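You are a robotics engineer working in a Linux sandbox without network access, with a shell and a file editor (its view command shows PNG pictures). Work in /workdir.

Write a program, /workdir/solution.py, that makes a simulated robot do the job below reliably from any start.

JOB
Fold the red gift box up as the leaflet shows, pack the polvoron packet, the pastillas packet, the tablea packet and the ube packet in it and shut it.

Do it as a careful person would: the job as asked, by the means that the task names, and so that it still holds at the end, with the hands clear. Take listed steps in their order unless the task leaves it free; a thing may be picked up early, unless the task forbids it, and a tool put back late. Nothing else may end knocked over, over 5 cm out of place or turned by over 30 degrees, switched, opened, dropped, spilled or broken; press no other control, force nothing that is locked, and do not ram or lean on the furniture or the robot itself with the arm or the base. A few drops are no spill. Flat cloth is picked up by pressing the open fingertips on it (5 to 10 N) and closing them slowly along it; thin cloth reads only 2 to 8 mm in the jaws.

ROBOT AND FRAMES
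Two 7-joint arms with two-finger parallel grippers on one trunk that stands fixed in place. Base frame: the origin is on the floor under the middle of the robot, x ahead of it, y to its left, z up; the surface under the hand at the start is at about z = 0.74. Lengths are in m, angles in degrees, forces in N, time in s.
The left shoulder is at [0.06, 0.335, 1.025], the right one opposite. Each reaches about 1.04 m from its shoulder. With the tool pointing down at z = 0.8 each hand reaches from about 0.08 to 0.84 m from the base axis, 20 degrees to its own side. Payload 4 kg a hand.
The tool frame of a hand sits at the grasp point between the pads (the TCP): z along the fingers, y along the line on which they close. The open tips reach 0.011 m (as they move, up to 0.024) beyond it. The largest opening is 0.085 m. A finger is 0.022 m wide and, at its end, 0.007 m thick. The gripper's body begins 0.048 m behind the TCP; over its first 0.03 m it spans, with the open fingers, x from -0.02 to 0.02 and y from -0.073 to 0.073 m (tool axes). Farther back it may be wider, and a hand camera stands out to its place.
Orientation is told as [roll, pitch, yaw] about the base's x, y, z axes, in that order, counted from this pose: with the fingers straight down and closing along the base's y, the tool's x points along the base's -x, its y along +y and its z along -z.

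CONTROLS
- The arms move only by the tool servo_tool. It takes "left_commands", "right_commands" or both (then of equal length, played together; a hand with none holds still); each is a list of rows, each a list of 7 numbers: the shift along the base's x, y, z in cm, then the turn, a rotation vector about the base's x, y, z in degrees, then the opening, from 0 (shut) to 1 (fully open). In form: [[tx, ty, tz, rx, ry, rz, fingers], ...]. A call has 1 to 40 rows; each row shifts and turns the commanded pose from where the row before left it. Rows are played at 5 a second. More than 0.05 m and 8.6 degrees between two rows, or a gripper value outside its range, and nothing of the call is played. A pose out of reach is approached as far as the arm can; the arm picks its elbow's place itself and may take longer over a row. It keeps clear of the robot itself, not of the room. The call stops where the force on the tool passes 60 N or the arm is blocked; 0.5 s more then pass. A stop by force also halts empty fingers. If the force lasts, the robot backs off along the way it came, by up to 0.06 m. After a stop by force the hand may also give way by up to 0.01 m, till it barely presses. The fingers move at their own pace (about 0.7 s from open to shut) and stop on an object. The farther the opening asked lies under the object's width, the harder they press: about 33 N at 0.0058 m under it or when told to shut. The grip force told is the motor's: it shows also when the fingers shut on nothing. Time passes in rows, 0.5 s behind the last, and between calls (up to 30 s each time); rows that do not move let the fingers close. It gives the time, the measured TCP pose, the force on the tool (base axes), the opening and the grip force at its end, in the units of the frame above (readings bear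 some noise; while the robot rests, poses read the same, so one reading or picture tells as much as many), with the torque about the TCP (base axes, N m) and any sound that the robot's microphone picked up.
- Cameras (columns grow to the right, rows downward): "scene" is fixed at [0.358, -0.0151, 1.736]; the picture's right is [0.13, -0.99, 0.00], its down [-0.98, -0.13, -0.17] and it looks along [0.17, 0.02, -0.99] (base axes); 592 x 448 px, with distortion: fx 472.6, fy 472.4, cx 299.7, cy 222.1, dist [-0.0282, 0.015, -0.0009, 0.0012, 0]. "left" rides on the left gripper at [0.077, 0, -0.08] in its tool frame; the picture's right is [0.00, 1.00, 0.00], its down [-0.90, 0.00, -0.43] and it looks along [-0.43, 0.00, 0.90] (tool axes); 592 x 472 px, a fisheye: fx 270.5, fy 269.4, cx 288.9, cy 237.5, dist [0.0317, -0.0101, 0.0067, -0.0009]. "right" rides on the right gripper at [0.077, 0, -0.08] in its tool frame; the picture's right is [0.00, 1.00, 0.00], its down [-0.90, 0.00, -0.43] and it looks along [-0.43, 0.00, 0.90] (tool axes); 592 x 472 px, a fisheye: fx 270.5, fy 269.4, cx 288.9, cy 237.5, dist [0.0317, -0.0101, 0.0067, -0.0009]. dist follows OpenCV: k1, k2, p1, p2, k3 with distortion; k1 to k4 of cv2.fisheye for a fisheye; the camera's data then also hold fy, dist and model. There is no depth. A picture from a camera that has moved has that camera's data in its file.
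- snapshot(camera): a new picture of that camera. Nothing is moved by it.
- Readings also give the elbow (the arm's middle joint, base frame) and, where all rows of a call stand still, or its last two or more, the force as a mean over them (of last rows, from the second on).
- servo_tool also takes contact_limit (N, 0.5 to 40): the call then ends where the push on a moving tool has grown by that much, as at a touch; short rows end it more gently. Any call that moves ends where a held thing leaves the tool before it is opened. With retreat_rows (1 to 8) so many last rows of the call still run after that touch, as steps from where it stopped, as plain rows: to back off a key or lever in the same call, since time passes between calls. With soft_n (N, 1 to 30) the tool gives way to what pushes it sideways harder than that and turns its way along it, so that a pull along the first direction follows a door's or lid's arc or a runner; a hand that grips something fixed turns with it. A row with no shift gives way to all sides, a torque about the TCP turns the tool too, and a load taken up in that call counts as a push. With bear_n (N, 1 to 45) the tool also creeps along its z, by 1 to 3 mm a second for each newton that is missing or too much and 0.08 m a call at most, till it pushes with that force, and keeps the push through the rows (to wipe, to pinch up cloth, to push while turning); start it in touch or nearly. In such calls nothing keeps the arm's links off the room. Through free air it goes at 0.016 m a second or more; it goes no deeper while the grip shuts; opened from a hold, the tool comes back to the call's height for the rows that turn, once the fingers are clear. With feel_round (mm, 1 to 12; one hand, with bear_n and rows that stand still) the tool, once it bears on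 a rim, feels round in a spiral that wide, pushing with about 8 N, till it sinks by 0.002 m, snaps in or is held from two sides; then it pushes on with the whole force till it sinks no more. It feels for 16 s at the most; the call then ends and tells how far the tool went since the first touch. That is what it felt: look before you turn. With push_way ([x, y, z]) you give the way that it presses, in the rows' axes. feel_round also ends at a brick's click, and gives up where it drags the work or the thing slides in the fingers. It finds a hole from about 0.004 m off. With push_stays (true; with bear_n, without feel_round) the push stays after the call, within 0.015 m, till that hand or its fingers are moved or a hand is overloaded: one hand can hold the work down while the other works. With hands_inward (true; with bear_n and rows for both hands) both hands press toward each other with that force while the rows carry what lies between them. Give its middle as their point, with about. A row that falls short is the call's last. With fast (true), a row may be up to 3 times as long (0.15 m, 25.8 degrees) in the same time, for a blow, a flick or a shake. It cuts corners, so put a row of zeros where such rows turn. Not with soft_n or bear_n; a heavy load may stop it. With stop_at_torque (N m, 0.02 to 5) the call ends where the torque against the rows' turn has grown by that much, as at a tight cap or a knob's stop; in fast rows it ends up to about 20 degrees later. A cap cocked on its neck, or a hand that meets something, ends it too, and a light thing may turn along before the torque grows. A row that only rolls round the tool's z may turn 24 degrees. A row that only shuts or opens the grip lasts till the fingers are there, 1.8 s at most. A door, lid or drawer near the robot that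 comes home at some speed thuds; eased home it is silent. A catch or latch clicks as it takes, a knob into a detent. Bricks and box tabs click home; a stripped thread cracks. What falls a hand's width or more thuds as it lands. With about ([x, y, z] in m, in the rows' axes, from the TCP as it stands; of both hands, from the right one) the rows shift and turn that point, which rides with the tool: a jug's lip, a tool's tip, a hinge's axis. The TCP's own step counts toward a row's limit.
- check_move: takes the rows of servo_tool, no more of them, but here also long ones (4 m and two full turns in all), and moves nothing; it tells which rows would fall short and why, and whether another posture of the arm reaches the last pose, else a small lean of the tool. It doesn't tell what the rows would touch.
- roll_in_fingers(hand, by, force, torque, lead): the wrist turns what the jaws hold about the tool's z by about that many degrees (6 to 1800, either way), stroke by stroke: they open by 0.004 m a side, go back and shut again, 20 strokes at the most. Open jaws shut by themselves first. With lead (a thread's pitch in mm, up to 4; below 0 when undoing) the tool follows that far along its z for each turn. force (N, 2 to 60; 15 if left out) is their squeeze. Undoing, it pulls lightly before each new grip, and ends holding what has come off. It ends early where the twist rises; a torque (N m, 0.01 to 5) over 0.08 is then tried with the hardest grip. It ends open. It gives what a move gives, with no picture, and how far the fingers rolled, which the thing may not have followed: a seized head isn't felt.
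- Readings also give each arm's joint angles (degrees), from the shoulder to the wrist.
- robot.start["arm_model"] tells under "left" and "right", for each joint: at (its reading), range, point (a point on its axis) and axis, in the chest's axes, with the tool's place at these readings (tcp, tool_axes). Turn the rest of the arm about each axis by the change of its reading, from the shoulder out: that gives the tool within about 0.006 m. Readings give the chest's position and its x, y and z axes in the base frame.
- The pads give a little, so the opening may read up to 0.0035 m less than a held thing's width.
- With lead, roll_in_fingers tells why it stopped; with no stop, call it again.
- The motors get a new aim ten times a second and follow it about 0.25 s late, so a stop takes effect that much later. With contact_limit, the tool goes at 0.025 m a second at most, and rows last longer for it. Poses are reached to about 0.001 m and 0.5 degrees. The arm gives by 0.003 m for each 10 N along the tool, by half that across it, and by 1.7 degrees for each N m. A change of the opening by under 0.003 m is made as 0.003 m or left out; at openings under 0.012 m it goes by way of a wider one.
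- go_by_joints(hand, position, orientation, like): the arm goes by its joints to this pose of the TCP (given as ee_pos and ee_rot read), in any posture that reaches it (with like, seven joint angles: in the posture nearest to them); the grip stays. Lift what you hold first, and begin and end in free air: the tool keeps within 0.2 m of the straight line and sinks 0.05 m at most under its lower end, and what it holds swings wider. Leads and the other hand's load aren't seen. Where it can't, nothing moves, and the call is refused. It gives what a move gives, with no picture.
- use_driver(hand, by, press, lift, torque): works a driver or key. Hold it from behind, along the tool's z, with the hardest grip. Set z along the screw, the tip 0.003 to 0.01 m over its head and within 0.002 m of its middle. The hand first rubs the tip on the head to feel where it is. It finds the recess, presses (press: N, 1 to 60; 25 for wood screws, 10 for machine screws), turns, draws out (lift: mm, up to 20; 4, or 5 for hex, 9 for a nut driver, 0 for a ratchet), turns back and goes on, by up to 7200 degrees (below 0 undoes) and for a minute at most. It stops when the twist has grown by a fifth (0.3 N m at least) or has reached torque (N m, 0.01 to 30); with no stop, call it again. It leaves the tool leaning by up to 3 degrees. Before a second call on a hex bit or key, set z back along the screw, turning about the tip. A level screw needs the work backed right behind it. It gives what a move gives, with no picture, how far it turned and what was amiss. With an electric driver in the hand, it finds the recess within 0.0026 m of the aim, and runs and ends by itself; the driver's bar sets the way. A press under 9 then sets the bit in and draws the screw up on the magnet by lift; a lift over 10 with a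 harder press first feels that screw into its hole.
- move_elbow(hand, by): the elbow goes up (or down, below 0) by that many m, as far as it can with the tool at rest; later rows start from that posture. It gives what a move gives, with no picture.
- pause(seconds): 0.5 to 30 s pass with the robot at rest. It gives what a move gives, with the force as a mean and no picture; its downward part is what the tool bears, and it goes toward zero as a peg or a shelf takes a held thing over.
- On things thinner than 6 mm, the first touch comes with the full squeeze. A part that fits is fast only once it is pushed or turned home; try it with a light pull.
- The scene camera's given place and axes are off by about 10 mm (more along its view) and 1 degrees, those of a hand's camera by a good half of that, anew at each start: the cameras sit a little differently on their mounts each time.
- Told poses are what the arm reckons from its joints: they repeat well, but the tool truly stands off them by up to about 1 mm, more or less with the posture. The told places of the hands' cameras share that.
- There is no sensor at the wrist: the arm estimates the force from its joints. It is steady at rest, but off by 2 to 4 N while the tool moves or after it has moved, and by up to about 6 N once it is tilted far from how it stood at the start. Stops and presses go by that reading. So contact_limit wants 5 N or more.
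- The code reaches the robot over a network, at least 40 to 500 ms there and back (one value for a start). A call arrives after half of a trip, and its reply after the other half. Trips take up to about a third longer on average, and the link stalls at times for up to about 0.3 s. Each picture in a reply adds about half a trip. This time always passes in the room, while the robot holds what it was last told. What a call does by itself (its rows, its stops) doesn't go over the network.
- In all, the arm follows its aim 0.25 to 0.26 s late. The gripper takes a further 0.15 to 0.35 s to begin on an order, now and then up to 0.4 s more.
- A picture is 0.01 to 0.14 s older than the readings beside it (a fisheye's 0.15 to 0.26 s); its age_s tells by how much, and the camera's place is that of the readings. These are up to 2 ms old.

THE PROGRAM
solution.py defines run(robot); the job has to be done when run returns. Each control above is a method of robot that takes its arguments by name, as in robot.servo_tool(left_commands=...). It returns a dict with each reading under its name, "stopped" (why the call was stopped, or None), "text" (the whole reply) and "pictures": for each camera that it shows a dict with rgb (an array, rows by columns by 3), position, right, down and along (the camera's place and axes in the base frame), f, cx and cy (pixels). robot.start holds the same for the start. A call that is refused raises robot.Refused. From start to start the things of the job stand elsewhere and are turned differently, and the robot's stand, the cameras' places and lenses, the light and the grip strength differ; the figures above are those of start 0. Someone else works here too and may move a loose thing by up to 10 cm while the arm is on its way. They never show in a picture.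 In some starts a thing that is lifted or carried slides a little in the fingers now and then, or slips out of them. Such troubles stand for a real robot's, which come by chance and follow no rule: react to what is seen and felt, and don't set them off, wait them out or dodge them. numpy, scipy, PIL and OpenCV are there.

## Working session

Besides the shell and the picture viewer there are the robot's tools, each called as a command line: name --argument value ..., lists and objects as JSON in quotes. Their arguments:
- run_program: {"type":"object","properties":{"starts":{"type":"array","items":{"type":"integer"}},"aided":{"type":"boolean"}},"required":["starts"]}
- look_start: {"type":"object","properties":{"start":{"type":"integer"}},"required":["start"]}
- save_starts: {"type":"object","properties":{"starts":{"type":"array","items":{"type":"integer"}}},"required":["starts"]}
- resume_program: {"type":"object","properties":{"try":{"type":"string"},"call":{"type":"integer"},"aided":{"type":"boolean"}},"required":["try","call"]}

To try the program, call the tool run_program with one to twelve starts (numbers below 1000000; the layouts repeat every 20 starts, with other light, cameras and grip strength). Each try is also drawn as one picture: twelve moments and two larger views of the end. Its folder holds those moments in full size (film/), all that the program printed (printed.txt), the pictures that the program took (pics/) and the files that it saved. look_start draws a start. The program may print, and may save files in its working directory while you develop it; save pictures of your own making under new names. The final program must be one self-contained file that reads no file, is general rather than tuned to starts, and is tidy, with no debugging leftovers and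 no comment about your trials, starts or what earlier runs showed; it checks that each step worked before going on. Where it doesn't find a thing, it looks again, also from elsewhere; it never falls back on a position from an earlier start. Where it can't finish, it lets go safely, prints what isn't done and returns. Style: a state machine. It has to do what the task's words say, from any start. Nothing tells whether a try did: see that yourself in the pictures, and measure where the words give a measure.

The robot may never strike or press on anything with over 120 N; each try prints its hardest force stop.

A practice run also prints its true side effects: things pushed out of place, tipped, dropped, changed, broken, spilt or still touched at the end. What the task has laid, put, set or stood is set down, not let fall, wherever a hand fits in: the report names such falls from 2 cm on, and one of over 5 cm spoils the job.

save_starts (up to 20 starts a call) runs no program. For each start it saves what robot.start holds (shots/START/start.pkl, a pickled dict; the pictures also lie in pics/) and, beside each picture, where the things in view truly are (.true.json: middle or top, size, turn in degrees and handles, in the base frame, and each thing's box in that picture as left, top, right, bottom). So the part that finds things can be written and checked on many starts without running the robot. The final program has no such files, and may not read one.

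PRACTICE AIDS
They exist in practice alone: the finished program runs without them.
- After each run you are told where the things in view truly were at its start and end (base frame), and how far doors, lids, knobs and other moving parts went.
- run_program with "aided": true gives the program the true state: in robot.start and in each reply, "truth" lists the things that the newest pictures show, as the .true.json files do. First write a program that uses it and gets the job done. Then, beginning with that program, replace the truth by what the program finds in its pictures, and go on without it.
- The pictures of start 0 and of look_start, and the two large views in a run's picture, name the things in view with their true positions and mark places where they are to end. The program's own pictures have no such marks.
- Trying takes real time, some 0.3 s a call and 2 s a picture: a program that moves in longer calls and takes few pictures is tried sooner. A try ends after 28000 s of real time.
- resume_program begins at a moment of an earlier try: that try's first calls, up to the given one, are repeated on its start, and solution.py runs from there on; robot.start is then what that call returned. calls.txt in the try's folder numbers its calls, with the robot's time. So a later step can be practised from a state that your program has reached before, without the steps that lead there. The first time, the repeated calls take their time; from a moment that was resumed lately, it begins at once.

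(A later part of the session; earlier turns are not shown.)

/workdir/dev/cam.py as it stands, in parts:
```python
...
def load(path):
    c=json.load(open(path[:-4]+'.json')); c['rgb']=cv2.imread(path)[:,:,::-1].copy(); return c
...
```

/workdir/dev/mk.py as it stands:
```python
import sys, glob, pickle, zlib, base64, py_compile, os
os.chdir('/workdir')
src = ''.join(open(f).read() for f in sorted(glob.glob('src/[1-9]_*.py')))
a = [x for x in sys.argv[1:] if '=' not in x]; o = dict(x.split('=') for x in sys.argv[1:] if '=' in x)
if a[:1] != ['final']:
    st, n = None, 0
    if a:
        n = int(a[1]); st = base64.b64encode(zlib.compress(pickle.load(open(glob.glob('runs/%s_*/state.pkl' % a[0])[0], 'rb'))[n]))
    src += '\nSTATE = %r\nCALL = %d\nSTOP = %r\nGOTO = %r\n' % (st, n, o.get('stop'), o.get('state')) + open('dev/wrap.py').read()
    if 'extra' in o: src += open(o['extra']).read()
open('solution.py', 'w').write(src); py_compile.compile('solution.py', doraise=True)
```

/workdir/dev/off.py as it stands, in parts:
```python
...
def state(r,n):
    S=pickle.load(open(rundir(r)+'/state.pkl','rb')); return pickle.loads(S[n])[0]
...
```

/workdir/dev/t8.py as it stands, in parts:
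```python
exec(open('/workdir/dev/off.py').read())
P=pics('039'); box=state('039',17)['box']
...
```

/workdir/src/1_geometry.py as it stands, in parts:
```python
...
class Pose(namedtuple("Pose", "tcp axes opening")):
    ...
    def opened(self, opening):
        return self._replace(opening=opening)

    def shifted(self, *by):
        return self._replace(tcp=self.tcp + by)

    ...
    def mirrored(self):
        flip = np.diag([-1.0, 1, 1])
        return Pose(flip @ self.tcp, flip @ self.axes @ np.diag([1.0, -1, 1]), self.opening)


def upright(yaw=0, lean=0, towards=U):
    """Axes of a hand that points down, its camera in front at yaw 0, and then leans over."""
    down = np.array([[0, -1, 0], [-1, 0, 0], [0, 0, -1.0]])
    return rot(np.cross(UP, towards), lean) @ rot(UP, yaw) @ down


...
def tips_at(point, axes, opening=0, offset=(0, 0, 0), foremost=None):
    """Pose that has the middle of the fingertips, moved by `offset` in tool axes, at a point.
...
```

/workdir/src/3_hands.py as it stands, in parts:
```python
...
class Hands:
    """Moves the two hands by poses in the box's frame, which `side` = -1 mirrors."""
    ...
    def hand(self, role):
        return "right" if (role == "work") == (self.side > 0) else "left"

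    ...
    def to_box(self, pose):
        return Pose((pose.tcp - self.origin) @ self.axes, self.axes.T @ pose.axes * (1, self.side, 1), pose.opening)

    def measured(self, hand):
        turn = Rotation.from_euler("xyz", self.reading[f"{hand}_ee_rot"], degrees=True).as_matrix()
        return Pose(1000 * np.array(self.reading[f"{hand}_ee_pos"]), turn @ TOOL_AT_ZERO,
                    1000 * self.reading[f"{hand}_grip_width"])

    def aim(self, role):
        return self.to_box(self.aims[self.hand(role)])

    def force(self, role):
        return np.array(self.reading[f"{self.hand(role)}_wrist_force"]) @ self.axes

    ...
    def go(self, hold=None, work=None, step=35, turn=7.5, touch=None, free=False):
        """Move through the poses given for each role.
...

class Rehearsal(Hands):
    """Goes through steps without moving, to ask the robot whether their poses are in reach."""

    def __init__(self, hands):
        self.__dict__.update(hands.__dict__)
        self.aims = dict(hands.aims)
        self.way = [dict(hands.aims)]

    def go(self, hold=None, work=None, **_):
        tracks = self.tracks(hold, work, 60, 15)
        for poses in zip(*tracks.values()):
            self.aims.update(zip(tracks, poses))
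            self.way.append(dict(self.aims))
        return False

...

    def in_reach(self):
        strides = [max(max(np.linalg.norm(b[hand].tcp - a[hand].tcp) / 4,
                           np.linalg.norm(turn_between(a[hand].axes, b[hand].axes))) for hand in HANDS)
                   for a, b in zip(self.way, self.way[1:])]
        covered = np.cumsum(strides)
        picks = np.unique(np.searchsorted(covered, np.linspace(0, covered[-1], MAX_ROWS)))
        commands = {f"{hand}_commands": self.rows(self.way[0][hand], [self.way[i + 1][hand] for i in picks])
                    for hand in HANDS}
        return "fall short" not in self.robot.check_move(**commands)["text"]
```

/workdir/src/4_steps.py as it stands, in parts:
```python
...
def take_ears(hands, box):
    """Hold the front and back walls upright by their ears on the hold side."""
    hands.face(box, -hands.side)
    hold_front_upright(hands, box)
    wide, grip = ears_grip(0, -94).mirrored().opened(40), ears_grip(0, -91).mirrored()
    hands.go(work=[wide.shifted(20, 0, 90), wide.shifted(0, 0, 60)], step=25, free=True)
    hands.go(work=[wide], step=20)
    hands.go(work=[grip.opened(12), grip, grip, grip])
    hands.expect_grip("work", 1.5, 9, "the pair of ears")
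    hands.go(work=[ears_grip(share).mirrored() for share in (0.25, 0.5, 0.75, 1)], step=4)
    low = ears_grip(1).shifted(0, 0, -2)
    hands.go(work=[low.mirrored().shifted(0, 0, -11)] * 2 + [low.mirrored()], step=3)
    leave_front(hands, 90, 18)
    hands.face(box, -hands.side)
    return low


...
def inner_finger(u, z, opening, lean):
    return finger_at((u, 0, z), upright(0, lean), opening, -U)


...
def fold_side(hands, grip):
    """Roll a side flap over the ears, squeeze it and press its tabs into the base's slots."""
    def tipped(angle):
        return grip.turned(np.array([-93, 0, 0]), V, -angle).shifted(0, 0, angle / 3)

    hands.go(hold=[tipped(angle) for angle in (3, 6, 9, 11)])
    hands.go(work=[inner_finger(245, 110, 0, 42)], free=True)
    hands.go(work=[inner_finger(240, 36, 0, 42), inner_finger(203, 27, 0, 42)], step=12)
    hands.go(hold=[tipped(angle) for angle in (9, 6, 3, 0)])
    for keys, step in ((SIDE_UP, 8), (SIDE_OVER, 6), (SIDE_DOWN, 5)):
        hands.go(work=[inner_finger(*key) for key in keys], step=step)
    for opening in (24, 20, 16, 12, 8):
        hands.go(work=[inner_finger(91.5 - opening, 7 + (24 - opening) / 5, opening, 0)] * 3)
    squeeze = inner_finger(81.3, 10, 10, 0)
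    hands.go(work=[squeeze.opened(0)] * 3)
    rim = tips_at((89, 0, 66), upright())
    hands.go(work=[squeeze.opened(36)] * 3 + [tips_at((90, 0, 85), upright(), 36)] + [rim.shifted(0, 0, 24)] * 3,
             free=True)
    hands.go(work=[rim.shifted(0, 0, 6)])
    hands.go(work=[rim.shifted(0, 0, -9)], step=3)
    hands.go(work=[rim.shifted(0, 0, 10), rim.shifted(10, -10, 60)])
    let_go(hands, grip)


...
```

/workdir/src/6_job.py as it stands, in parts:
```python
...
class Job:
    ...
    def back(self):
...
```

```bash
cd /workdir && for s in 0 2 3; do echo "#### $s"; awk '/^== 12[56] sides|^== 148 sides/{f=1} f{print} /^== 161 sides|^== 183 sides/{if(f&&c++>=0)exit}' runs/045_start$s/log.txt | cut -c1-220; done
```

```text
#### 0
== 126 sides (486 -3 -0.4) err(-0.5 -0.6 -0.4) F 63/62 B 69/66 Lid -21/-16 LFE 93/85 LBE 83/81 RFE 87/83 RBE 80/79
127 check every row is in reach
128 check every row is in reach
129 take_front:668  R(-39 -95 101) F(1 -0 2) w50 j137,-27,-17,78 box(1 1 0)  
130 take_front:669  R(-40 -82 45) F(1 -1 2) w50 j137,-20,-29,73 box(1 1 0)  
131 take_front:670  R(-40 -82 45) F(0 -1 2) w3 j137,-20,-29,73 box(1 1 -1)  
132 hold_front_upright:753  R(-39 -59 52) F(1 -1 -0) w3 j112,-14,22,74 box(2 1 0) F 90 
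133 take_ears:774  L(93 2 110) F(-0 2 -0) w40 j123,-90,-24,53 box(2 1 0)  
134 take_ears:775  L(94 2 52) F(0 0 -1) w40 j126,-66,-29,28 box(2 1 0)  
135 take_ears:776  L(92 3 52) F(-0 0 -1) w3 j125,-67,-29,29 box(2 1 0) LBE 89 LFE 89 
136 take_ears:778  L(89 1 46) F(3 1 17) w3 j112,-122,-27,92 box(1 -0 0) B 78 LBE 92 LFE 92 
137 take_ears:780  L(89 -0 39) F(3 1 10) w3 j112,-121,-26,92 box(1 -1 -1) B 85 F 92 
138 leave_front:676  R(-60 -59 136) F(2 0 -0) w50 j109,-14,36,73 box(1 -1 -1)  
139 fold_side:818  L(-96 -2 39) F(-1 1 1) w3 j118,-115,-10,89 box(-2 -3 -1) tilt10 LBE 90 LW 10 
140 fold_side:819  R(264 -1 125) F(-1 -1 0) w0 j104,21,47,169 box(-2 -4 -1) tilt10  
141 fold_side:820  R(221 -0 43) F(1 -0 -0) w0 j107,42,40,154 box(-2 -3 -1) tilt10 LFE 90 
142 fold_side:821  L(-90 -2 39) F(-4 -2 12) w3 j112,-122,-26,92 box(0 -3 -1) tilt1 LW 2 RI 11 RR 12 RW 10 
143 fold_side:823  R(135 -0 103) F(1 -2 -0) w76 j106,40,43,130 box(0 -3 -1) RBE 90 RFE 90 RI 4 RR 7 RW 89 
144 fold_side:823  R(82 -1 75) F(0 1 4) w56 j98,45,49,116 box(0 -3 -1) RI 33 RR 70 
145 fold_side:823  R(79 -1 31) F(-1 -1 3) w32 j95,48,52,111 box(0 -3 -1) RI 90 
146 fold_side:825  R(83 -1 32) F(-0 -0 1) w22 j96,48,52,111 box(0 -3 -1) RI 98 
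147 fold_side:825  R(84 -1 32) F(1 -1 1) w19 j96,48,52,111 box(0 -3 -1) RI 101 
148 fold_side:825  R(87 -1 33) F(-1 -2 -0) w15 j96,48,52,111 box(0 -3 -1) RI 106 
149 fold_side:825  R(88 -1 34) F(0 -1 -2) w12 j96,48,52,111 box(0 -3 -1) tilt1 RI 109 
150 fold_side:825  R(89 -1 35) F(-5 0 -2) w10 j96,48,52,111 box(0 -3 -1) tilt1 RI 111 
151 fold_side:827  R(90 -0 34) F(-3 -0 -2) w9 j96,48,52,111 box(0 -3 -1) tilt1  
152 fold_side:829  R(88 -1 114) F(-1 -0 -1) w0 j92,42,61,116 box(0 -2 -1) RBE 83 RFE 88 RI 65 RR 39 RW 51 
153 fold_side:831  R(89 -0 97) F(-1 -1 2) w0 j94,43,59,115 box(0 -2 -1) RI 71 RR 42 
154 fold_side:832  R(86 0 90) F(-2 -4 17) w0 j94,43,58,115 box(0 -2 -1) RBE 89 RI 76 RR 44 
155 fold_side:833  R(99 -9 151) F(-1 -1 -0) w0 j93,38,64,118 box(0 -2 -1) RI 65 RR 39 
156 let_go:800  L(-110 -18 123) F(-1 0 1) w40 j112,-133,-36,105 box(0 -3 -1) LBE 81 LFE 85 RBE 79 RFE 83 
157 unwind:558  L(-110 -16 311) F(-2 1 1) w40 j93,-154,-65,128 box(0 -3 -1) B 76 F 63 
158 unwind:561  L(-226 -20 310) F(-1 -0 -2) w40 j94,-8,68,84 box(0 -3 -1)  
159 go_to:1058  L(-206 0 178) F(-2 0 2) w85 j104,-7,46,93 R(207 1 179) F(-1 -0 1) w85 j104,-5,46,92 box(0 -3 -1)  
fit wrong 0.045
== 161 sides (483 -4 -0.6) err(-0.2 -1.0 0.4) F 63/63 B 81/76 Lid -23/-16 T 4/-0 LFE 83/85 LBE 83/81 LWg -5/-1 RFE 90/83 RBE 90/79 RW 50/50 RR 90/39 RI 90/65
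#### 2
== 148 sides (486 -35 0.8) err(0.9 -0.1 -0.2) F 65/64 B 61/61 Lid -17/-17 LFE 85/83 LBE 84/81 RFE 87/84 RBE 80/79
149 check every row is in reach
150 check every row is in reach
151 take_front:668  R(-40 -93 101) F(2 1 0) w50 j139,-25,-16,84 box(0 -1 0)  
152 take_front:669  R(-39 -80 47) F(1 1 -0) w50 j139,-20,-28,82 box(0 -1 0)  
153 take_front:670  R(-39 -79 47) F(2 1 1) w3 j139,-20,-28,82 box(0 1 0)  
154 hold_front_upright:753  R(-39 -59 51) F(2 -0 -1) w3 j115,-20,22,85 box(0 1 0) B 63 F 89 
155 take_ears:774  L(93 2 111) F(-0 2 -0) w40 j119,-99,-25,57 box(0 1 0)  
156 take_ears:775  L(94 2 51) F(1 1 1) w40 j121,-76,-24,33 box(0 1 0)  
157 take_ears:776  L(91 2 51) F(1 2 1) w3 j121,-78,-24,34 box(0 1 0) LBE 89 LFE 89 
158 take_ears:778  L(88 0 46) F(4 3 20) w3 j108,-125,-30,91 box(0 0 0) B 74 LBE 92 LFE 92 
159 take_ears:780  L(88 -1 40) F(2 2 13) w3 j108,-126,-29,92 box(-1 -1 -1) B 80 F 92 
160 leave_front:676  R(-59 -58 136) F(1 0 -2) w50 j111,-18,37,82 box(-1 -1 -1)  
161 fold_side:818  L(-96 -2 39) F(-1 3 6) w3 j116,-120,-12,88 box(-0 -2 -1) tilt10 LW 10 
162 fold_side:819  R(263 1 125) F(-2 0 -2) w0 j100,18,52,176 box(-0 -2 -1) tilt10 LBE 90 
163 fold_side:820  R(221 1 43) F(-1 1 -2) w0 j104,42,47,158 box(-0 -2 -1) tilt10 LFE 90 
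164 fold_side:821  L(-89 -3 40) F(-4 -1 14) w3 j108,-125,-29,92 box(2 -2 -1) tilt1 LW 1 RI 11 RR 12 RW 11 
165 fold_side:823  R(135 1 103) F(-0 1 -1) w75 j106,43,46,132 box(2 -2 -1) RBE 90 RFE 90 RI 5 RR 6 RW 90 
166 fold_side:823  R(81 1 77) F(-1 1 4) w57 j100,47,51,118 box(2 -2 -1) RI 48 RR 54 
167 fold_side:823  R(81 1 32) F(2 1 3) w30 j98,52,52,112 box(2 -2 -1) RBE 92 RI 106 
168 fold_side:825  R(84 1 31) F(2 1 0) w23 j98,52,52,112 box(1 -2 -1) RI 113 
169 fold_side:825  R(86 0 32) F(1 2 -1) w20 j98,52,53,112 box(1 -2 -1) RI 116 
170 fold_side:825  R(87 0 32) F(3 3 -2) w16 j99,52,52,112 box(1 -2 -1) RBE 90 RI 120 
171 fold_side:825  R(89 1 34) F(-0 0 -2) w12 j99,52,53,112 box(1 -2 -1) tilt1 RI 122 
172 fold_side:825  R(90 1 34) F(-0 1 -4) w9 j99,52,52,112 box(1 -2 -1) tilt1 RR 58 
173 fold_side:827  R(90 1 34) F(1 2 -4) w9 j99,52,52,112 box(1 -2 -1) tilt1  
174 fold_side:829  R(88 1 115) F(0 1 -2) w0 j95,44,62,118 box(2 -2 -1) RBE 80 RFE 88 RI 71 RR 31 RW 52 
175 fold_side:831  R(89 -1 96) F(-1 -1 0) w0 j97,46,59,117 box(2 -1 -1) RI 80 RR 34 
176 fold_side:832  R(85 -0 93) F(-2 -3 21) w0 j97,46,58,116 box(2 -1 -1) RBE 86 RI 85 RR 32 RW 54 
177 fold_side:833  R(99 -10 151) F(-1 1 -2) w0 j96,41,64,120 box(2 -1 -1) RI 71 
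178 let_go:800  L(-110 -18 123) F(-3 1 2) w40 j109,-134,-39,102 box(2 -2 -1) LBE 81 LFE 83 RBE 79 RFE 84 RW 51 
179 unwind:558  L(-110 -20 310) F(0 3 2) w40 j90,-153,-66,124 box(2 -2 0) B 74 F 66 
180 unwind:561  L(-225 -20 310) F(-2 3 2) w40 j94,-9,65,81 box(2 -2 0)  
181 go_to:1058  L(-207 0 178) F(-2 4 1) w85 j106,-7,42,90 R(207 1 179) F(-2 1 -0) w85 j103,-2,49,93 box(2 -2 0)  
fit wrong 0.072
== 183 sides (488 -39 1.4) err(3.6 -1.7 1.4) F 63/66 B 74/74 Lid -20/-17 T 21/-0 LFE 56/83 LBE 85/81 LI 5/1 RFE 52/84 RBE 90/79 RW 52/51 RR 90/31 RI 90/71 RWg 7/-1
#### 3
== 125 sides (492 -3 -1.0) err(-1.4 -1.1 0.0) F 66/65 B 63/64 Lid -18/-18 LFE 86/84 LBE 85/84 RFE 86/84 RBE 84/80
126 check every row is in reach
127 check every row is in reach
128 take_front:668  R(-39 -90 102) F(-1 0 -2) w50 j133,-4,-8,56 box(1 1 -0)  
129 take_front:669  R(-40 -79 47) F(-2 -3 -0) w50 j134,-2,-19,55 box(1 1 -0)  
130 take_front:670  R(-40 -79 47) F(-1 -2 -0) w3 j134,-3,-19,56 box(1 0 -0)  
131 hold_front_upright:753  R(-40 -60 52) F(1 -0 -1) w3 j111,4,21,57 box(0 0 -0) F 90 
132 take_ears:774  L(94 2 111) F(1 -2 -0) w40 j123,-89,-24,54 box(0 0 -0)  
133 take_ears:775  L(94 2 51) F(-0 -1 -0) w40 j124,-67,-28,30 box(0 0 -0)  
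134 take_ears:776  L(91 2 51) F(-1 -0 -1) w3 j124,-67,-28,31 box(0 0 -0) LBE 89 LFE 89 
135 take_ears:778  L(88 1 46) F(1 0 19) w3 j110,-122,-28,94 box(0 -1 -0) B 75 LBE 92 LFE 92 
136 take_ears:780  L(89 -0 39) F(2 -0 9) w3 j111,-121,-27,93 box(0 -2 -1) B 83 F 92 
137 leave_front:676  R(-61 -60 137) F(0 0 -1) w50 j109,1,35,59 box(0 -2 -1)  
138 fold_side:818  L(-96 -2 38) F(0 1 3) w3 j117,-116,-11,91 box(-1 -4 -1) tilt10 LW 10 
139 fold_side:819  R(265 -1 126) F(0 -1 -3) w0 j104,28,50,162 box(-1 -4 -1) tilt10 LBE 90 LFE 90 
140 fold_side:820  R(222 1 43) F(4 -1 -1) w0 j107,41,39,154 box(-1 -4 -1) tilt10  
141 fold_side:821  L(-90 -2 39) F(-2 -0 12) w3 j111,-122,-27,94 box(-0 -4 -1) tilt1 LW 1 RI 11 RR 12 RW 12 
142 fold_side:823  R(136 1 103) F(2 -1 -2) w75 j105,39,42,130 box(-0 -3 -0) RBE 90 RFE 90 RI 4 RR 5 RW 90 
143 fold_side:823  R(80 1 77) F(2 -2 6) w57 j97,43,49,117 box(-0 -3 -0) RI 27 RR 68 
144 fold_side:823  R(80 2 32) F(-0 0 3) w30 j94,47,52,111 box(-0 -3 -0) RI 92 
145 fold_side:825  R(83 2 32) F(1 -0 1) w25 j94,47,52,112 box(-0 -3 -0) RI 97 
146 fold_side:825  R(84 2 32) F(1 -1 0) w20 j95,48,52,112 box(-1 -3 -0) RI 102 RR 66 
147 fold_side:825  R(86 1 33) F(0 -3 0) w16 j95,48,52,112 box(-1 -3 -0) RI 107 
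148 fold_side:825  R(88 2 34) F(1 -2 0) w12 j95,47,52,112 box(-1 -3 -0) RI 112 stopped in row 3 (right hand): the held thing left the tool; the commanded pose is now the measured one
149 fold_side:825  R(89 0 34) F(1 -1 0) w12 j96,48,51,111 box(-0 -4 -1)  
150 fold_side:825  R(90 -0 34) F(-0 -1 1) w10 j96,47,51,112 box(-0 -4 -1) RI 114 
151 fold_side:827  R(90 1 34) F(1 -1 1) w9 j96,47,52,112 box(-1 -3 -0)  
152 fold_side:829  R(89 -0 114) F(2 -1 -2) w0 j92,41,61,117 box(1 -1 1) RBE 82 RFE 88 RI 67 RR 38 RW 51 
153 fold_side:831  R(90 -1 96) F(3 -1 -1) w0 j93,42,58,116 box(-0 -1 1) RI 73 RR 40 RW 50 
154 fold_side:832  R(86 0 91) F(1 -5 16) w0 j94,43,57,115 box(-0 -1 1) RBE 87 RI 77 RW 52 
155 fold_side:833  R(99 -10 151) F(2 0 1) w0 j92,38,64,119 box(-0 -1 1) RI 67 RR 38 
156 let_go:800  L(-110 -18 129) F(-1 0 1) w40 j111,-134,-38,107 box(1 -1 1) LBE 84 LFE 85 RBE 81 RFE 84 RW 50 
157 unwind:558  L(-110 -16 316) F(-1 -0 0) w40 j91,-154,-65,130 box(1 -1 0) B 76 F 66 
158 unwind:561  L(-225 -20 310) F(-1 3 1) w40 j93,-8,68,84 box(1 -1 0)  
159 go_to:1058  L(-207 -1 178) F(-2 3 1) w85 j104,-6,46,93 R(207 0 179) F(1 0 -3) w85 j103,-6,47,93 box(1 -1 0)  
fit wrong 0.066
== 161 sides (490 -4 -0.1) err(-0.7 0.4 -0.1) F 67/66 B 73/76 Lid -18/-17 T 20/-0 LFE 74/85 LBE 85/84 LWg 5/-1 RFE 47/84 RBE 90/81 RW 50/50 RR 90/38 RI 90/67 RWg 8/-0
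```

```bash
cd /workdir && python3 - <<'E'
import re
s=open('dev/mk.py').read()
s=s.replace("glob.glob('runs/%s_*/state.pkl' % a[0])[0]","glob.glob('runs/%s*/state.pkl' % a[0])[0]")
open('dev/mk.py','w').write(s)
s=open('dev/off.py').read()
print([l for l in s.split('\n') if 'glob' in l])
s=s.replace("%s_*","%s*")
open('dev/off.py','w').write(s)
s=open('src/3_hands.py').read()
s=s.replace('''    def force(self, role):''','''    def lag(self, role):
        """How far a hand stands off its aim, as a load holds it back."""
        return self.to_box(self.measured(self.hand(role))).tcp - self.aim(role).tcp

    def force(self, role):''',1)
s=s.replace('''class Rehearsal(Hands):''','''    def force_down(self, role, pose, most=26):
        """Bring a hand down to a pose against friction, aiming at `most` mm below it."""
        depth = 0
        for _ in range(5):
            self.go(**{role: [pose.shifted(0, 0, -depth)] * 2}, step=4)
            short = self.lag(role)[2] - depth
            if short < 1 or depth >= most:
                break
            depth = min(depth + short + 0.5, most)
        self.go(**{role: [pose]}, step=4)


class Rehearsal(Hands):''',1).replace('on")\n\n\n    def force_down','on")\n\n    def force_down')
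s=s.replace('''    def in_reach(self):''','''    def force_down(self, role, pose, most=26):
        self.go(**{role: [pose]})

    def in_reach(self):''')
open('src/3_hands.py','w').write(s)
s=open('src/4_steps.py').read()
s=s.replace('''    hands.go(work=[low.mirrored().shifted(0, 0, -11)] * 2 + [low.mirrored()], step=3)
''','''    hands.force_down("work", low.mirrored())
''')
open('src/4_steps.py','w').write(s)
E
python3 dev/mk.py 045_start2 148 stop=pack; python3 - <<'E'
import json,glob
t=json.load(open(glob.glob('/workdir/shots/0/pics/*scene.true.json')[0]))
for x in (t if isinstance(t,list) else t.get('things',t)): print(json.dumps(x)[:300])
E
```

```text
['import pickle,glob,sys,time', "exec(''.join(open(f).read() for f in sorted(glob.glob('/workdir/src/[1-9]_*.py'))))", "def rundir(r): return sorted(glob.glob('/workdir/runs/%s_*'%r))[0]"]
{"name": "red gift box", "centre": [0.475, -0.033, 0.741], "size": [0.186, 0.118, 0.003], "yaw": -65.0, "tilt": 0, "foot_top_z": [0.74, 0.743], "box": [265, 206, 367, 288]}
{"name": "polvoron packet", "centre": [0.429, 0.309, 0.751], "size": [0.062, 0.04, 0.022], "yaw": -70.0, "tilt": 0, "foot_top_z": [0.74, 0.762], "box": [133, 234, 167, 259]}
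{"name": "red gift box inside", "top": [0.478, -0.031, 0.743], "size": [0.142, 0.091], "yaw": -65.0}
{"name": "pastillas packet", "centre": [0.553, 0.264, 0.75], "size": [0.06, 0.036, 0.02], "yaw": -67.0, "tilt": 0, "foot_top_z": [0.74, 0.76]}
{"name": "tablea packet", "centre": [0.425, -0.326, 0.752], "size": [0.052, 0.036, 0.024], "yaw": -103.0, "tilt": 0, "foot_top_z": [0.74, 0.764], "box": [439, 275, 471, 301]}
{"name": "ube packet", "centre": [0.588, -0.296, 0.749], "size": [0.064, 0.032, 0.018], "yaw": -91.0, "tilt": 0, "foot_top_z": [0.74, 0.758], "box": [430, 198, 463, 219]}
{"name": "red gift box left back ear", "centre": [0.505, 0.11, 0.741], "handles": [[0.493, 0.127, 0.741]], "moves": "turns", "axis": [0.9, 0.43, 0.0], "pivot": [0.519, 0.088, 0.741], "now": 0.0, "shut_open": [90.0, 0.0], "box": [235, 206, 266, 240]}
{"name": "red gift box left lid wing", "centre": [0.592, 0.14, 0.741], "handles": [[0.593, 0.165, 0.741]], "moves": "turns", "axis": [0.9, 0.43, 0.0], "pivot": [0.6, 0.118, 0.741], "now": 0.0, "shut_open": [90.0, 0.0], "box": [230, 157, 261, 204]}
{"name": "red gift box left wall top", "centre": [0.406, 0.112, 0.741], "moves": "turns", "axis": [0.9, 0.43, 0.0], "pivot": [0.408, 0.108, 0.741], "now": 0.0, "shut_open": [90.0, 0.0], "box": [233, 244, 252, 297]}
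{"name": "red gift box left outer wall", "centre": [0.421, 0.08, 0.741], "moves": "turns", "axis": [0.9, 0.43, 0.0], "pivot": [0.435, 0.051, 0.741], "now": -0.0, "shut_open": [90.0, 0.0], "box": [235, 234, 282, 298]}
{"name": "red gift box right front ear", "centre": [0.444, -0.176, 0.741], "handles": [[0.456, -0.193, 0.741]], "moves": "turns", "axis": [-0.9, -0.43, 0.0], "pivot": [0.431, -0.153, 0.741], "now": -0.0, "shut_open": [90.0, 0.0], "box": [366, 254, 398, 288]}
{"name": "red gift box right inner wall", "centre": [0.558, -0.208, 0.741], "handles": [[0.568, -0.229, 0.741]], "moves": "turns", "axis": [-0.9, -0.43, 0.0], "pivot": [0.545, -0.18, 0.741], "now": 0.0, "shut_open": [90.0, 0.0], "box": [380, 190, 423, 248]}
{"name": "red gift box left inner wall", "centre": [0.391, 0.143, 0.741], "handles": [[0.381, 0.164, 0.741]], "moves": "turns", "axis": [0.9, 0.43, 0.0], "pivot": [0.405, 0.114, 0.741], "now": 0.0, "shut_open": [90.0, 0.0], "box": [206, 245, 249, 305]}
{"name": "red gift box right wall top", "centre": [0.543, -0.177, 0.741], "moves": "turns", "axis": [-0.9, -0.43, 0.0], "pivot": [0.542, -0.174, 0.741], "now": 0.0, "shut_open": [90.0, 0.0], "box": [378, 197, 398, 249]}
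{"name": "red gift box back wall", "centre": [0.557, 0.006, 0.741], "moves": "turns", "axis": [0.43, -0.9, 0.0], "pivot": [0.528, -0.008, 0.741], "now": -0.0, "shut_open": [90.0, 0.0], "box": [257, 179, 347, 233]}
{"name": "red gift box right outer wall", "centre": [0.528, -0.146, 0.741], "moves": "turns", "axis": [-0.9, -0.43, 0.0], "pivot": [0.515, -0.117, 0.741], "now": -0.0, "shut_open": [90.0, 0.0], "box": [349, 196, 396, 259]}
```

resume_program --try "045_start2" --call 148 --aided true

```text
start 2: the program ran to its end; ended at 429 s after 70 calls; force stops 0; side effects: none; picture: runs/046_start2/film.png
truly, at the start (base frame, m): red gift box middle [0.382, -0.087, 0.741], turned -74.0 degrees; polvoron packet middle [0.343, 0.259, 0.751], turned -89.0 degrees; red gift box inside top [0.386, -0.086, 0.743], turned -74.0 degrees; pastillas packet middle [0.509, 0.231, 0.75], turned -82.0 degrees; tablea packet middle [0.372, -0.383, 0.752], turned -97.0 degrees; ube packet middle [0.46, -0.382, 0.749], turned -99.0 degrees; red gift box right inner wall middle [0.434, -0.274, 0.741], turned to 0.0 degrees (shut 90.0, open 0.0); red gift box right wall top middle [0.425, -0.241, 0.741], turned to 0.0 degrees (shut 90.0, open 0.0); red gift box left back ear middle [0.436, 0.049, 0.741], turned to 0.0 degrees (shut 90.0, open 0.0); red gift box right outer wall middle [0.415, -0.207, 0.741], turned to -0.0 degrees (shut 90.0, open 0.0); red gift box left lid wing middle [0.527, 0.063, 0.741], turned to 0.0 degrees (shut 90.0, open 0.0); red gift box right back ear middle [0.499, -0.175, 0.741], turned to 0.0 degrees (shut 90.0, open 0.0); red gift box left wall top middle [0.339, 0.067, 0.741], turned to 0.0 degrees (shut 90.0,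 open 0.0); red gift box left inner wall middle [0.33, 0.1, 0.741], turned to 0.0 degrees (shut 90.0, open 0.0); red gift box left outer wall middle [0.348, 0.034, 0.741], turned to -0.0 degrees (shut 90.0, open 0.0); red gift box right front ear middle [0.327, -0.223, 0.741], turned to -0.0 degrees (shut 90.0, open 0.0)
truly, at the end (base frame, m): red gift box middle [0.483, -0.033, 0.741], turned -89.0 degrees; polvoron packet middle [0.343, 0.259, 0.751], turned -89.0 degrees; red gift box inside top [0.487, -0.033, 0.743], turned -89.0 degrees; pastillas packet middle [0.509, 0.231, 0.75], turned -82.0 degrees; tablea packet middle [0.372, -0.383, 0.752], turned -97.0 degrees; ube packet middle [0.46, -0.382, 0.749], turned -99.0 degrees; red gift box left lid wing middle [0.559, 0.074, 0.86], turned to -0.8 degrees (shut 90.0, open 0.0); red gift box right lid wing middle [0.564, -0.137, 0.86], turned to -1.0 degrees (shut 90.0, open 0.0); red gift box left wall top middle [0.48, 0.057, 0.805], turned to 84.7 degrees (shut 90.0, open 0.0); red gift box right wall top middle [0.485, -0.123, 0.805], turned to 86.0 degrees (shut 90.0, open 0.0); red gift box tuck flap middle [0.588, -0.031, 0.94], turned to -0.0 degrees (shut 90.0, open 0.0); red gift box right outer wall middle [0.485, -0.127, 0.773], turned to 89.6 degrees (shut 90.0, open 0.0); red gift box left outer wall middle [0.48, 0.06, 0.773], turned to 89.6 degrees (shut 90.0, open 0.0); red gift box left inner wall middle [0.481, 0.053, 0.774], turned to 94.6 degrees (shut 90.0, open 0.0); red gift box right inner wall middle [0.484, -0.119, 0.774], turned to 93.3 degrees (shut 90.0, open 0.0); red gift box left back ear middle [0.514, 0.058, 0.772], turned to 89.5 degrees (shut 90.0, open 0.0)
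truly, parts that move: red gift box right inner wall turns from 90 (shut) to 0 (open) degrees: 0 at the start, 0 to 100.8 on the way, 93.3 at the end; red gift box right wall top turns from 90 (shut) to 0 (open) degrees: 0 at the start, 0 to 98.1 on the way, 86 at the end; red gift box left back ear turns from 90 (shut) to 0 (open) degrees: 0 at the start, -12.9 to 159.3 on the way, 89.5 at the end; red gift box right outer wall turns from 90 (shut) to 0 (open) degrees: -0 at the start, -0 to 90.4 on the way, 89.6 at the end; red gift box left lid wing turns from 90 (shut) to 0 (open) degrees: 0 at the start, -0.9 to 0.5 on the way, -0.8 at the end; red gift box right back ear turns from 90 (shut) to 0 (open) degrees: 0 at the start, -33 to 155.2 on the way, 89.6 at the end; red gift box left wall top turns from 90 (shut) to 0 (open) degrees: 0 at the start, 0 to 93.4 on the way, 84.7 at the end; red gift box left inner wall turns from 90 (shut) to 0 (open) degrees: 0 at the start, 0 to 109.8 on the way, 94.6 at the end
Not finished: dev stop; stopped at the step 'pack'.
```

```bash
cd /workdir && cut -c1-200 runs/046_start2/log.txt
```

```text
== 148 sides (486 -35 0.8)  F 65 B 61 Lid -17 LFE 85 LBE 84 RFE 87 RBE 80
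149 check every row is in reach
150 check every row is in reach
151 take_front:686  R(-39 -92 102) F(1 2 1) w50 j139,-24,-16,84 box(0 -1 0) F 64 LBE 81 LFE 83 RBE 79 RFE 84 
152 take_front:687  R(-39 -81 46) F(1 3 0) w50 j139,-19,-29,81 box(0 -1 0) B 61 
153 take_front:688  R(-39 -81 46) F(1 2 1) w3 j139,-19,-29,81 box(0 -1 0)  
154 hold_front_upright:771  R(-40 -59 51) F(1 0 -1) w3 j115,-20,22,85 box(0 0 0) F 90 
155 take_ears:792  L(93 2 112) F(2 1 1) w40 j119,-99,-26,57 box(0 0 0) B 63 
156 take_ears:793  L(94 2 50) F(0 2 0) w40 j121,-77,-25,33 box(0 0 0)  
157 take_ears:794  L(92 2 51) F(2 2 2) w3 j121,-78,-24,34 box(0 0 0) LBE 88 LFE 88 
158 take_ears:796  L(89 1 44) F(4 4 17) w3 j108,-126,-29,93 box(0 0 0) B 75 LBE 91 LFE 91 
159 force_down:589  L(89 0 42) F(4 2 18) w3 j108,-126,-29,92 box(0 -1 0) B 77 
160 force_down:589  L(88 -1 38) F(5 -2 29) w3 j108,-125,-28,91 box(-1 -1 -1) B 82 F 92 LFE 92 
161 force_down:589  L(87 -2 32) F(2 -4 32) w3 j108,-125,-28,91 box(-1 -2 -1) B 87 
162 force_down:594  L(91 -2 33) F(0 0 4) w3 j108,-125,-28,92 box(0 -1 0) tilt1 LFE 90 
163 leave_front:694  R(-59 -60 136) F(1 1 0) w50 j112,-18,36,82 box(0 -1 0) LBE 90 
164 fold_side:836  L(-96 -3 36) F(-2 2 2) w3 j115,-120,-12,88 box(-2 -2 0) tilt10 LR 2 LW 8 
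165 fold_side:837  R(264 0 126) F(-1 1 -3) w0 j100,19,53,175 box(-2 -3 0) tilt10  
166 fold_side:838  R(222 -1 43) F(-1 2 -3) w0 j104,42,47,158 box(-2 -2 0) tilt10  
167 fold_side:839  L(-90 -3 32) F(-2 1 4) w3 j108,-125,-28,92 box(1 -2 0) tilt1 LW 1 RI 7 RR 8 RW 14 
168 fold_side:841  R(135 -0 103) F(-0 1 -1) w76 j106,43,46,132 box(-1 -2 0) RBE 89 RFE 90 RI 5 RW 89 
169 fold_side:841  R(82 -1 74) F(-1 1 1) w55 j101,47,50,118 box(-1 -2 -1) RI 9 RR 93 
170 fold_side:841  R(80 -0 32) F(-0 0 5) w30 j98,52,52,111 box(-0 -2 0) RI 62 RR 98 
171 fold_side:843  R(83 -0 31) F(-1 1 -0) w23 j98,52,52,112 box(-0 -1 0) RI 85 RR 82 stopped in row 3 (right hand): the held thing left the tool; the commanded pose is now the measured one
172 fold_side:843  R(82 -0 31) F(-1 2 -0) w23 j99,52,52,112 box(-0 -1 0)  
173 fold_side:843  R(84 0 32) F(-1 0 -1) w20 j99,52,52,112 box(-0 -1 0) tilt1 RI 91 RR 78 
174 fold_side:843  R(87 0 33) F(-2 1 0) w16 j99,52,52,112 box(-0 -2 0) RI 101 stopped in row 3 (right hand): the held thing left the tool; the commanded pose is now the measured one
175 fold_side:843  R(87 0 33) F(-2 1 0) w16 j99,52,52,112 box(-0 -2 0)  
176 fold_side:843  R(89 0 34) F(-1 0 -0) w12 j99,52,52,113 box(-0 -2 0)  
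177 fold_side:843  R(90 -1 35) F(-3 1 -1) w10 j99,52,52,113 box(1 -2 0) RR 81 heard: click, click
178 fold_side:845  R(90 0 35) F(-3 1 -1) w9 j99,52,52,113 box(-0 -2 0)  
179 fold_side:847  R(89 -0 114) F(-0 0 -0) w0 j96,44,61,118 box(-0 -1 0) RI 98 
180 fold_side:849  R(89 1 96) F(-0 1 -0) w0 j96,46,59,117 box(-0 -1 0)  
181 fold_side:850  R(87 0 90) F(1 -3 15) w0 j97,46,58,116 box(-0 -1 0) RI 93 RR 86 RW 90 
182 fold_side:851  R(98 -10 149) F(-1 1 -1) w0 j96,41,64,120 box(-0 -1 0)  
183 let_go:818  L(-111 -18 123) F(-1 1 1) w40 j109,-135,-39,102 box(-0 -1 0) LBE 81 LFE 83 
184 unwind:562  L(-110 -20 310) F(-1 2 -0) w40 j90,-154,-66,124 box(-0 -1 1) Lid -17 
185 unwind:565  L(-226 -20 310) F(-1 3 2) w40 j94,-8,65,81 box(-0 -1 1)  
186 go_to:1076  L(-206 -0 178) F(-1 2 3) w85 j105,-6,43,90 R(207 0 178) F(-2 2 -2) w85 j103,-0,49,92 box(-0 -1 1)  
fit wrong 0.048
== 188 sides (485 -34 1.1) err(0.2 0.6 0.1) Lid -15/-17 LFE 85/83 LBE 84/81
189 check every row is in reach
190 check every row is in reach
191 take_wall:809  R(-91 -22 115) F(2 1 -0) w40 j107,50,50,108 box(-1 -0 -0)  
192 take_wall:810  R(-90 -16 64) F(1 0 0) w40 j109,57,45,102 box(-1 -0 -0)  
193 take_wall:811  R(-90 -15 64) F(2 1 0) w10 j109,57,45,103 box(-1 -0 -0)  
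194 fold_side:836  R(-102 -15 67) F(0 1 -2) w10 j114,57,34,108 box(-3 -1 -0) tilt10  
195 fold_side:837  L(264 1 125) F(2 3 2) w0 j107,30,45,157 box(-3 -1 -0) tilt11  
196 fold_side:838  L(222 -1 43) F(1 2 1) w0 j110,36,31,155 box(-3 -1 -0) tilt11  
197 fold_side:839  R(-90 -16 64) F(-1 -0 2) w10 j109,57,45,102 box(-1 -2 -0) LI 8 LR 9 LW 14 
198 fold_side:841  L(136 -0 103) F(2 4 2) w75 j106,34,37,131 box(0 -2 -0) LBE 90 LI 5 LR 6 LW 90 
199 fold_side:841  L(82 -0 74) F(3 3 3) w55 j96,38,46,117 box(0 -2 -0) LFE 90 LI 9 LR 92 
200 fold_side:841  L(81 -1 31) F(3 2 3) w28 j92,42,50,112 box(0 -2 -0) LI 68 stopped in row 11 (left hand): the held thing left the tool; the commanded pose is now the measured one
201 fold_side:841  L(81 0 31) F(4 2 2) w28 j92,41,50,113 box(0 -2 -0) LR 93 
202 fold_side:843  L(82 0 32) F(1 3 2) w33 j92,41,50,113 box(0 -2 -0) LI 72 LR 88 stopped in row 3 (left hand): the held thing left the tool; the commanded pose is now the measured one
203 fold_side:843  L(83 0 32) F(2 3 2) w25 j92,41,50,113 box(0 -2 -0) LI 77 
204 fold_side:843  L(85 0 33) F(3 2 5) w20 j92,42,50,113 box(0 -2 -0) LI 92 LR 78 
205 fold_side:843  L(86 -0 33) F(2 3 1) w18 j93,42,50,113 box(1 -3 -0) LI 96 LR 75 
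206 fold_side:843  L(89 0 33) F(3 2 2) w11 j93,42,50,113 box(-1 -2 -0) LI 109 LR 69 
207 fold_side:843  L(90 -0 34) F(3 2 -0) w9 j93,42,50,113 box(0 -2 -0)  
208 fold_side:845  L(90 -0 34) F(2 2 -0) w9 j93,42,50,113 box(0 -2 -0)  
209 fold_side:847  L(89 0 115) F(1 0 3) w0 j89,36,59,117 box(1 -2 -0) LI 104 LR 76 
210 fold_side:849  L(89 0 96) F(1 3 2) w0 j90,37,58,117 box(1 -2 -0)  
211 fold_side:850  L(88 1 90) F(4 -2 19) w0 j90,38,57,116 box(1 -3 -0) LI 95 LR 84 heard: click, click
212 fold_side:851  L(99 -10 149) F(3 1 2) w0 j90,34,63,119 box(1 -2 -0) F 90 
213 let_go:818  R(-108 -31 154) F(1 2 0) w40 j108,45,54,113 box(1 -2 -0)  
214 go_to:1076  L(-207 0 179) F(-3 4 2) w85 j105,-12,43,95 R(206 -1 178) F(-3 0 -2) w85 j103,-1,49,92 box(-1 -2 1)  
fit wrong 0.053
== 216 sides (484 -34 1.5) err(1.0 -0.5 0.5) Lid -17/-17
== 216 pack (484 -34 1.5) err(1.0 -0.5 0.5) Lid -17/-17
217 let_go:1122  R(251 -1 282) F(-3 1 -2) w85 j92,-5,68,92 box(-1 -2 1) B 89 
218 let_go:1122  L(-252 -0 282) F(0 2 1) w85 j96,-14,63,94 box(-1 -2 1)  
== 218 end (484 -34 1.5) err(1.0 -0.5 0.5) Lid -17/-17
mount [-4.2   2.15 -4.83  0.94  0.44 -0.17  2.93 -1.87 -3.19 -0.24 -0.26  0.31] z 739.8
```

```bash
cd /workdir && python3 - <<'E'
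s=open('src/4_steps.py').read()
old=s[s.index('    squeeze = inner_finger(81.3, 10, 10, 0)'):s.index('    rim = tips_at((89, 0, 66), upright())')]
new='''    squeeze = inner_finger(81.3, 10, 10, 0)
    for _ in range(3):
        hands.go(work=[squeeze.opened(0)] * 3)
        hands.go(work=[squeeze.opened(0).shifted(0, 0, -down) for down in (4, 8, 10, 10)])
        if hands.clicks > clicks:
            break
        hands.go(work=[squeeze.opened(14)] * 2 + [squeeze.opened(14).shifted(0, 0, 4)] * 2)
        squeeze = inner_finger(81.3, 14, 10, 0)
'''
s=s.replace(old,new).replace('''    hands.go(hold=[tipped(angle) for angle in (3, 6, 9, 11)])''','''    clicks = hands.clicks
    hands.go(hold=[tipped(angle) for angle in (3, 6, 9, 11)])''')
open('src/4_steps.py','w').write(s)
open('dev/x.py','w').write('''
Hands.force_down.__defaults__ = (9,)
''')
E
python3 dev/mk.py 045_start2 148 stop=pack extra=dev/x.py
```

```text
(no output)
```

resume_program --try "045_start2" --call 148 --aided true

```text
start 2: the program ran to its end; ended at 634 s after 172 calls; force stops 1, the hardest at 60 N; side effects: none; picture: runs/047_start2/film.png
truly, at the start (base frame, m): red gift box middle [0.382, -0.087, 0.741], turned -74.0 degrees; polvoron packet middle [0.343, 0.259, 0.751], turned -89.0 degrees; red gift box inside top [0.386, -0.086, 0.743], turned -74.0 degrees; pastillas packet middle [0.509, 0.231, 0.75], turned -82.0 degrees; tablea packet middle [0.372, -0.383, 0.752], turned -97.0 degrees; ube packet middle [0.46, -0.382, 0.749], turned -99.0 degrees; red gift box right inner wall middle [0.434, -0.274, 0.741], turned to 0.0 degrees (shut 90.0, open 0.0); red gift box right wall top middle [0.425, -0.241, 0.741], turned to 0.0 degrees (shut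 90.0, open 0.0); red gift box left back ear middle [0.436, 0.049, 0.741], turned to 0.0 degrees (shut 90.0, open 0.0); red gift box right outer wall middle [0.415, -0.207, 0.741], turned to -0.0 degrees (shut 90.0, open 0.0); red gift box left lid wing middle [0.527, 0.063, 0.741], turned to 0.0 degrees (shut 90.0, open 0.0); red gift box right back ear middle [0.499, -0.175, 0.741], turned to 0.0 degrees (shut 90.0, open 0.0); red gift box left wall top middle [0.339, 0.067, 0.741], turned to 0.0 degrees (shut 90.0, open 0.0); red gift box left inner wall middle [0.33, 0.1, 0.741], turned to 0.0 degrees (shut 90.0, open 0.0); red gift box left outer wall middle [0.348, 0.034, 0.741], turned to -0.0 degrees (shut 90.0, open 0.0); red gift box right front ear middle [0.327, -0.223, 0.741], turned to -0.0 degrees (shut 90.0, open 0.0)
truly, at the end (base frame, m): red gift box middle [0.511, -0.031, 0.741], turned -91.0 degrees; polvoron packet middle [0.343, 0.259, 0.751], turned -89.0 degrees; red gift box inside top [0.515, -0.031, 0.743], turned -91.0 degrees; pastillas packet middle [0.51, 0.239, 0.75], turned -85.0 degrees; tablea packet middle [0.372, -0.383, 0.752], turned -97.0 degrees; ube packet middle [0.46, -0.382, 0.749], turned -99.0 degrees; red gift box right lid wing middle [0.617, -0.138, 0.851], turned to -0.8 degrees (shut 90.0, open 0.0); red gift box left lid wing middle [0.621, 0.073, 0.851], turned to -0.7 degrees (shut 90.0, open 0.0); red gift box right inner wall middle [0.509, -0.167, 0.785], turned to 31.7 degrees (shut 90.0, open 0.0); red gift box right wall top middle [0.508, -0.186, 0.757], turned to 83.4 degrees (shut 90.0, open 0.0); red gift box left inner wall middle [0.514, 0.163, 0.744], turned to 0.8 degrees (shut 90.0, open 0.0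); red gift box right back ear middle [0.552, -0.126, 0.778], turned to 79.0 degrees (shut 90.0, open 0.0); red gift box right front ear middle [0.462, -0.123, 0.78], turned to 84.0 degrees (shut 90.0, open 0.0); red gift box left front ear middle [0.465, 0.063, 0.78], turned to 83.1 degrees (shut 90.0, open 0.0); red gift box left wall top middle [0.513, 0.129, 0.742], turned to 0.7 degrees (shut 90.0, open 0.0); red gift box left back ear middle [0.555, 0.063, 0.778], turned to 81.0 degrees (shut 90.0, open 0.0)
truly, parts that move: red gift box right inner wall turns from 90 (shut) to 0 (open) degrees: 0 at the start, -26.4 to 117.8 on the way, 31.7 at the end; red gift box right wall top turns from 90 (shut) to 0 (open) degrees: 0 at the start, 0 to 145.6 on the way, 83.4 at the end; red gift box left back ear turns from 90 (shut) to 0 (open) degrees: 0 at the start, 0 to 93.7 on the way, 81 at the end; red gift box right outer wall turns from 90 (shut) to 0 (open) degrees: -0 at the start, -2.1 to 90.3 on the way, 0.3 at the end; red gift box left lid wing turns from 90 (shut) to 0 (open) degrees: 0 at the start, -0.9 to 0 on the way, -0.7 at the end; red gift box right back ear turns from 90 (shut) to 0 (open) degrees: 0 at the start, 0 to 103.3 on the way, 79 at the end; red gift box left wall top turns from 90 (shut) to 0 (open) degrees: 0 at the start, 0 to 1.1 on the way, 0.7 at the end; red gift box left inner wall turns from 90 (shut) to 0 (open) degrees: 0 at the start, 0 to 1.1 on the way, 0.8 at the end
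sides: stopped in row 11 (right hand): the force on the tool passed its limit at 60 N (the readings are from after the stop); the commanded pose is now the measured one
Not finished: could not lock the right side; stopped at the step 'sides'.
```

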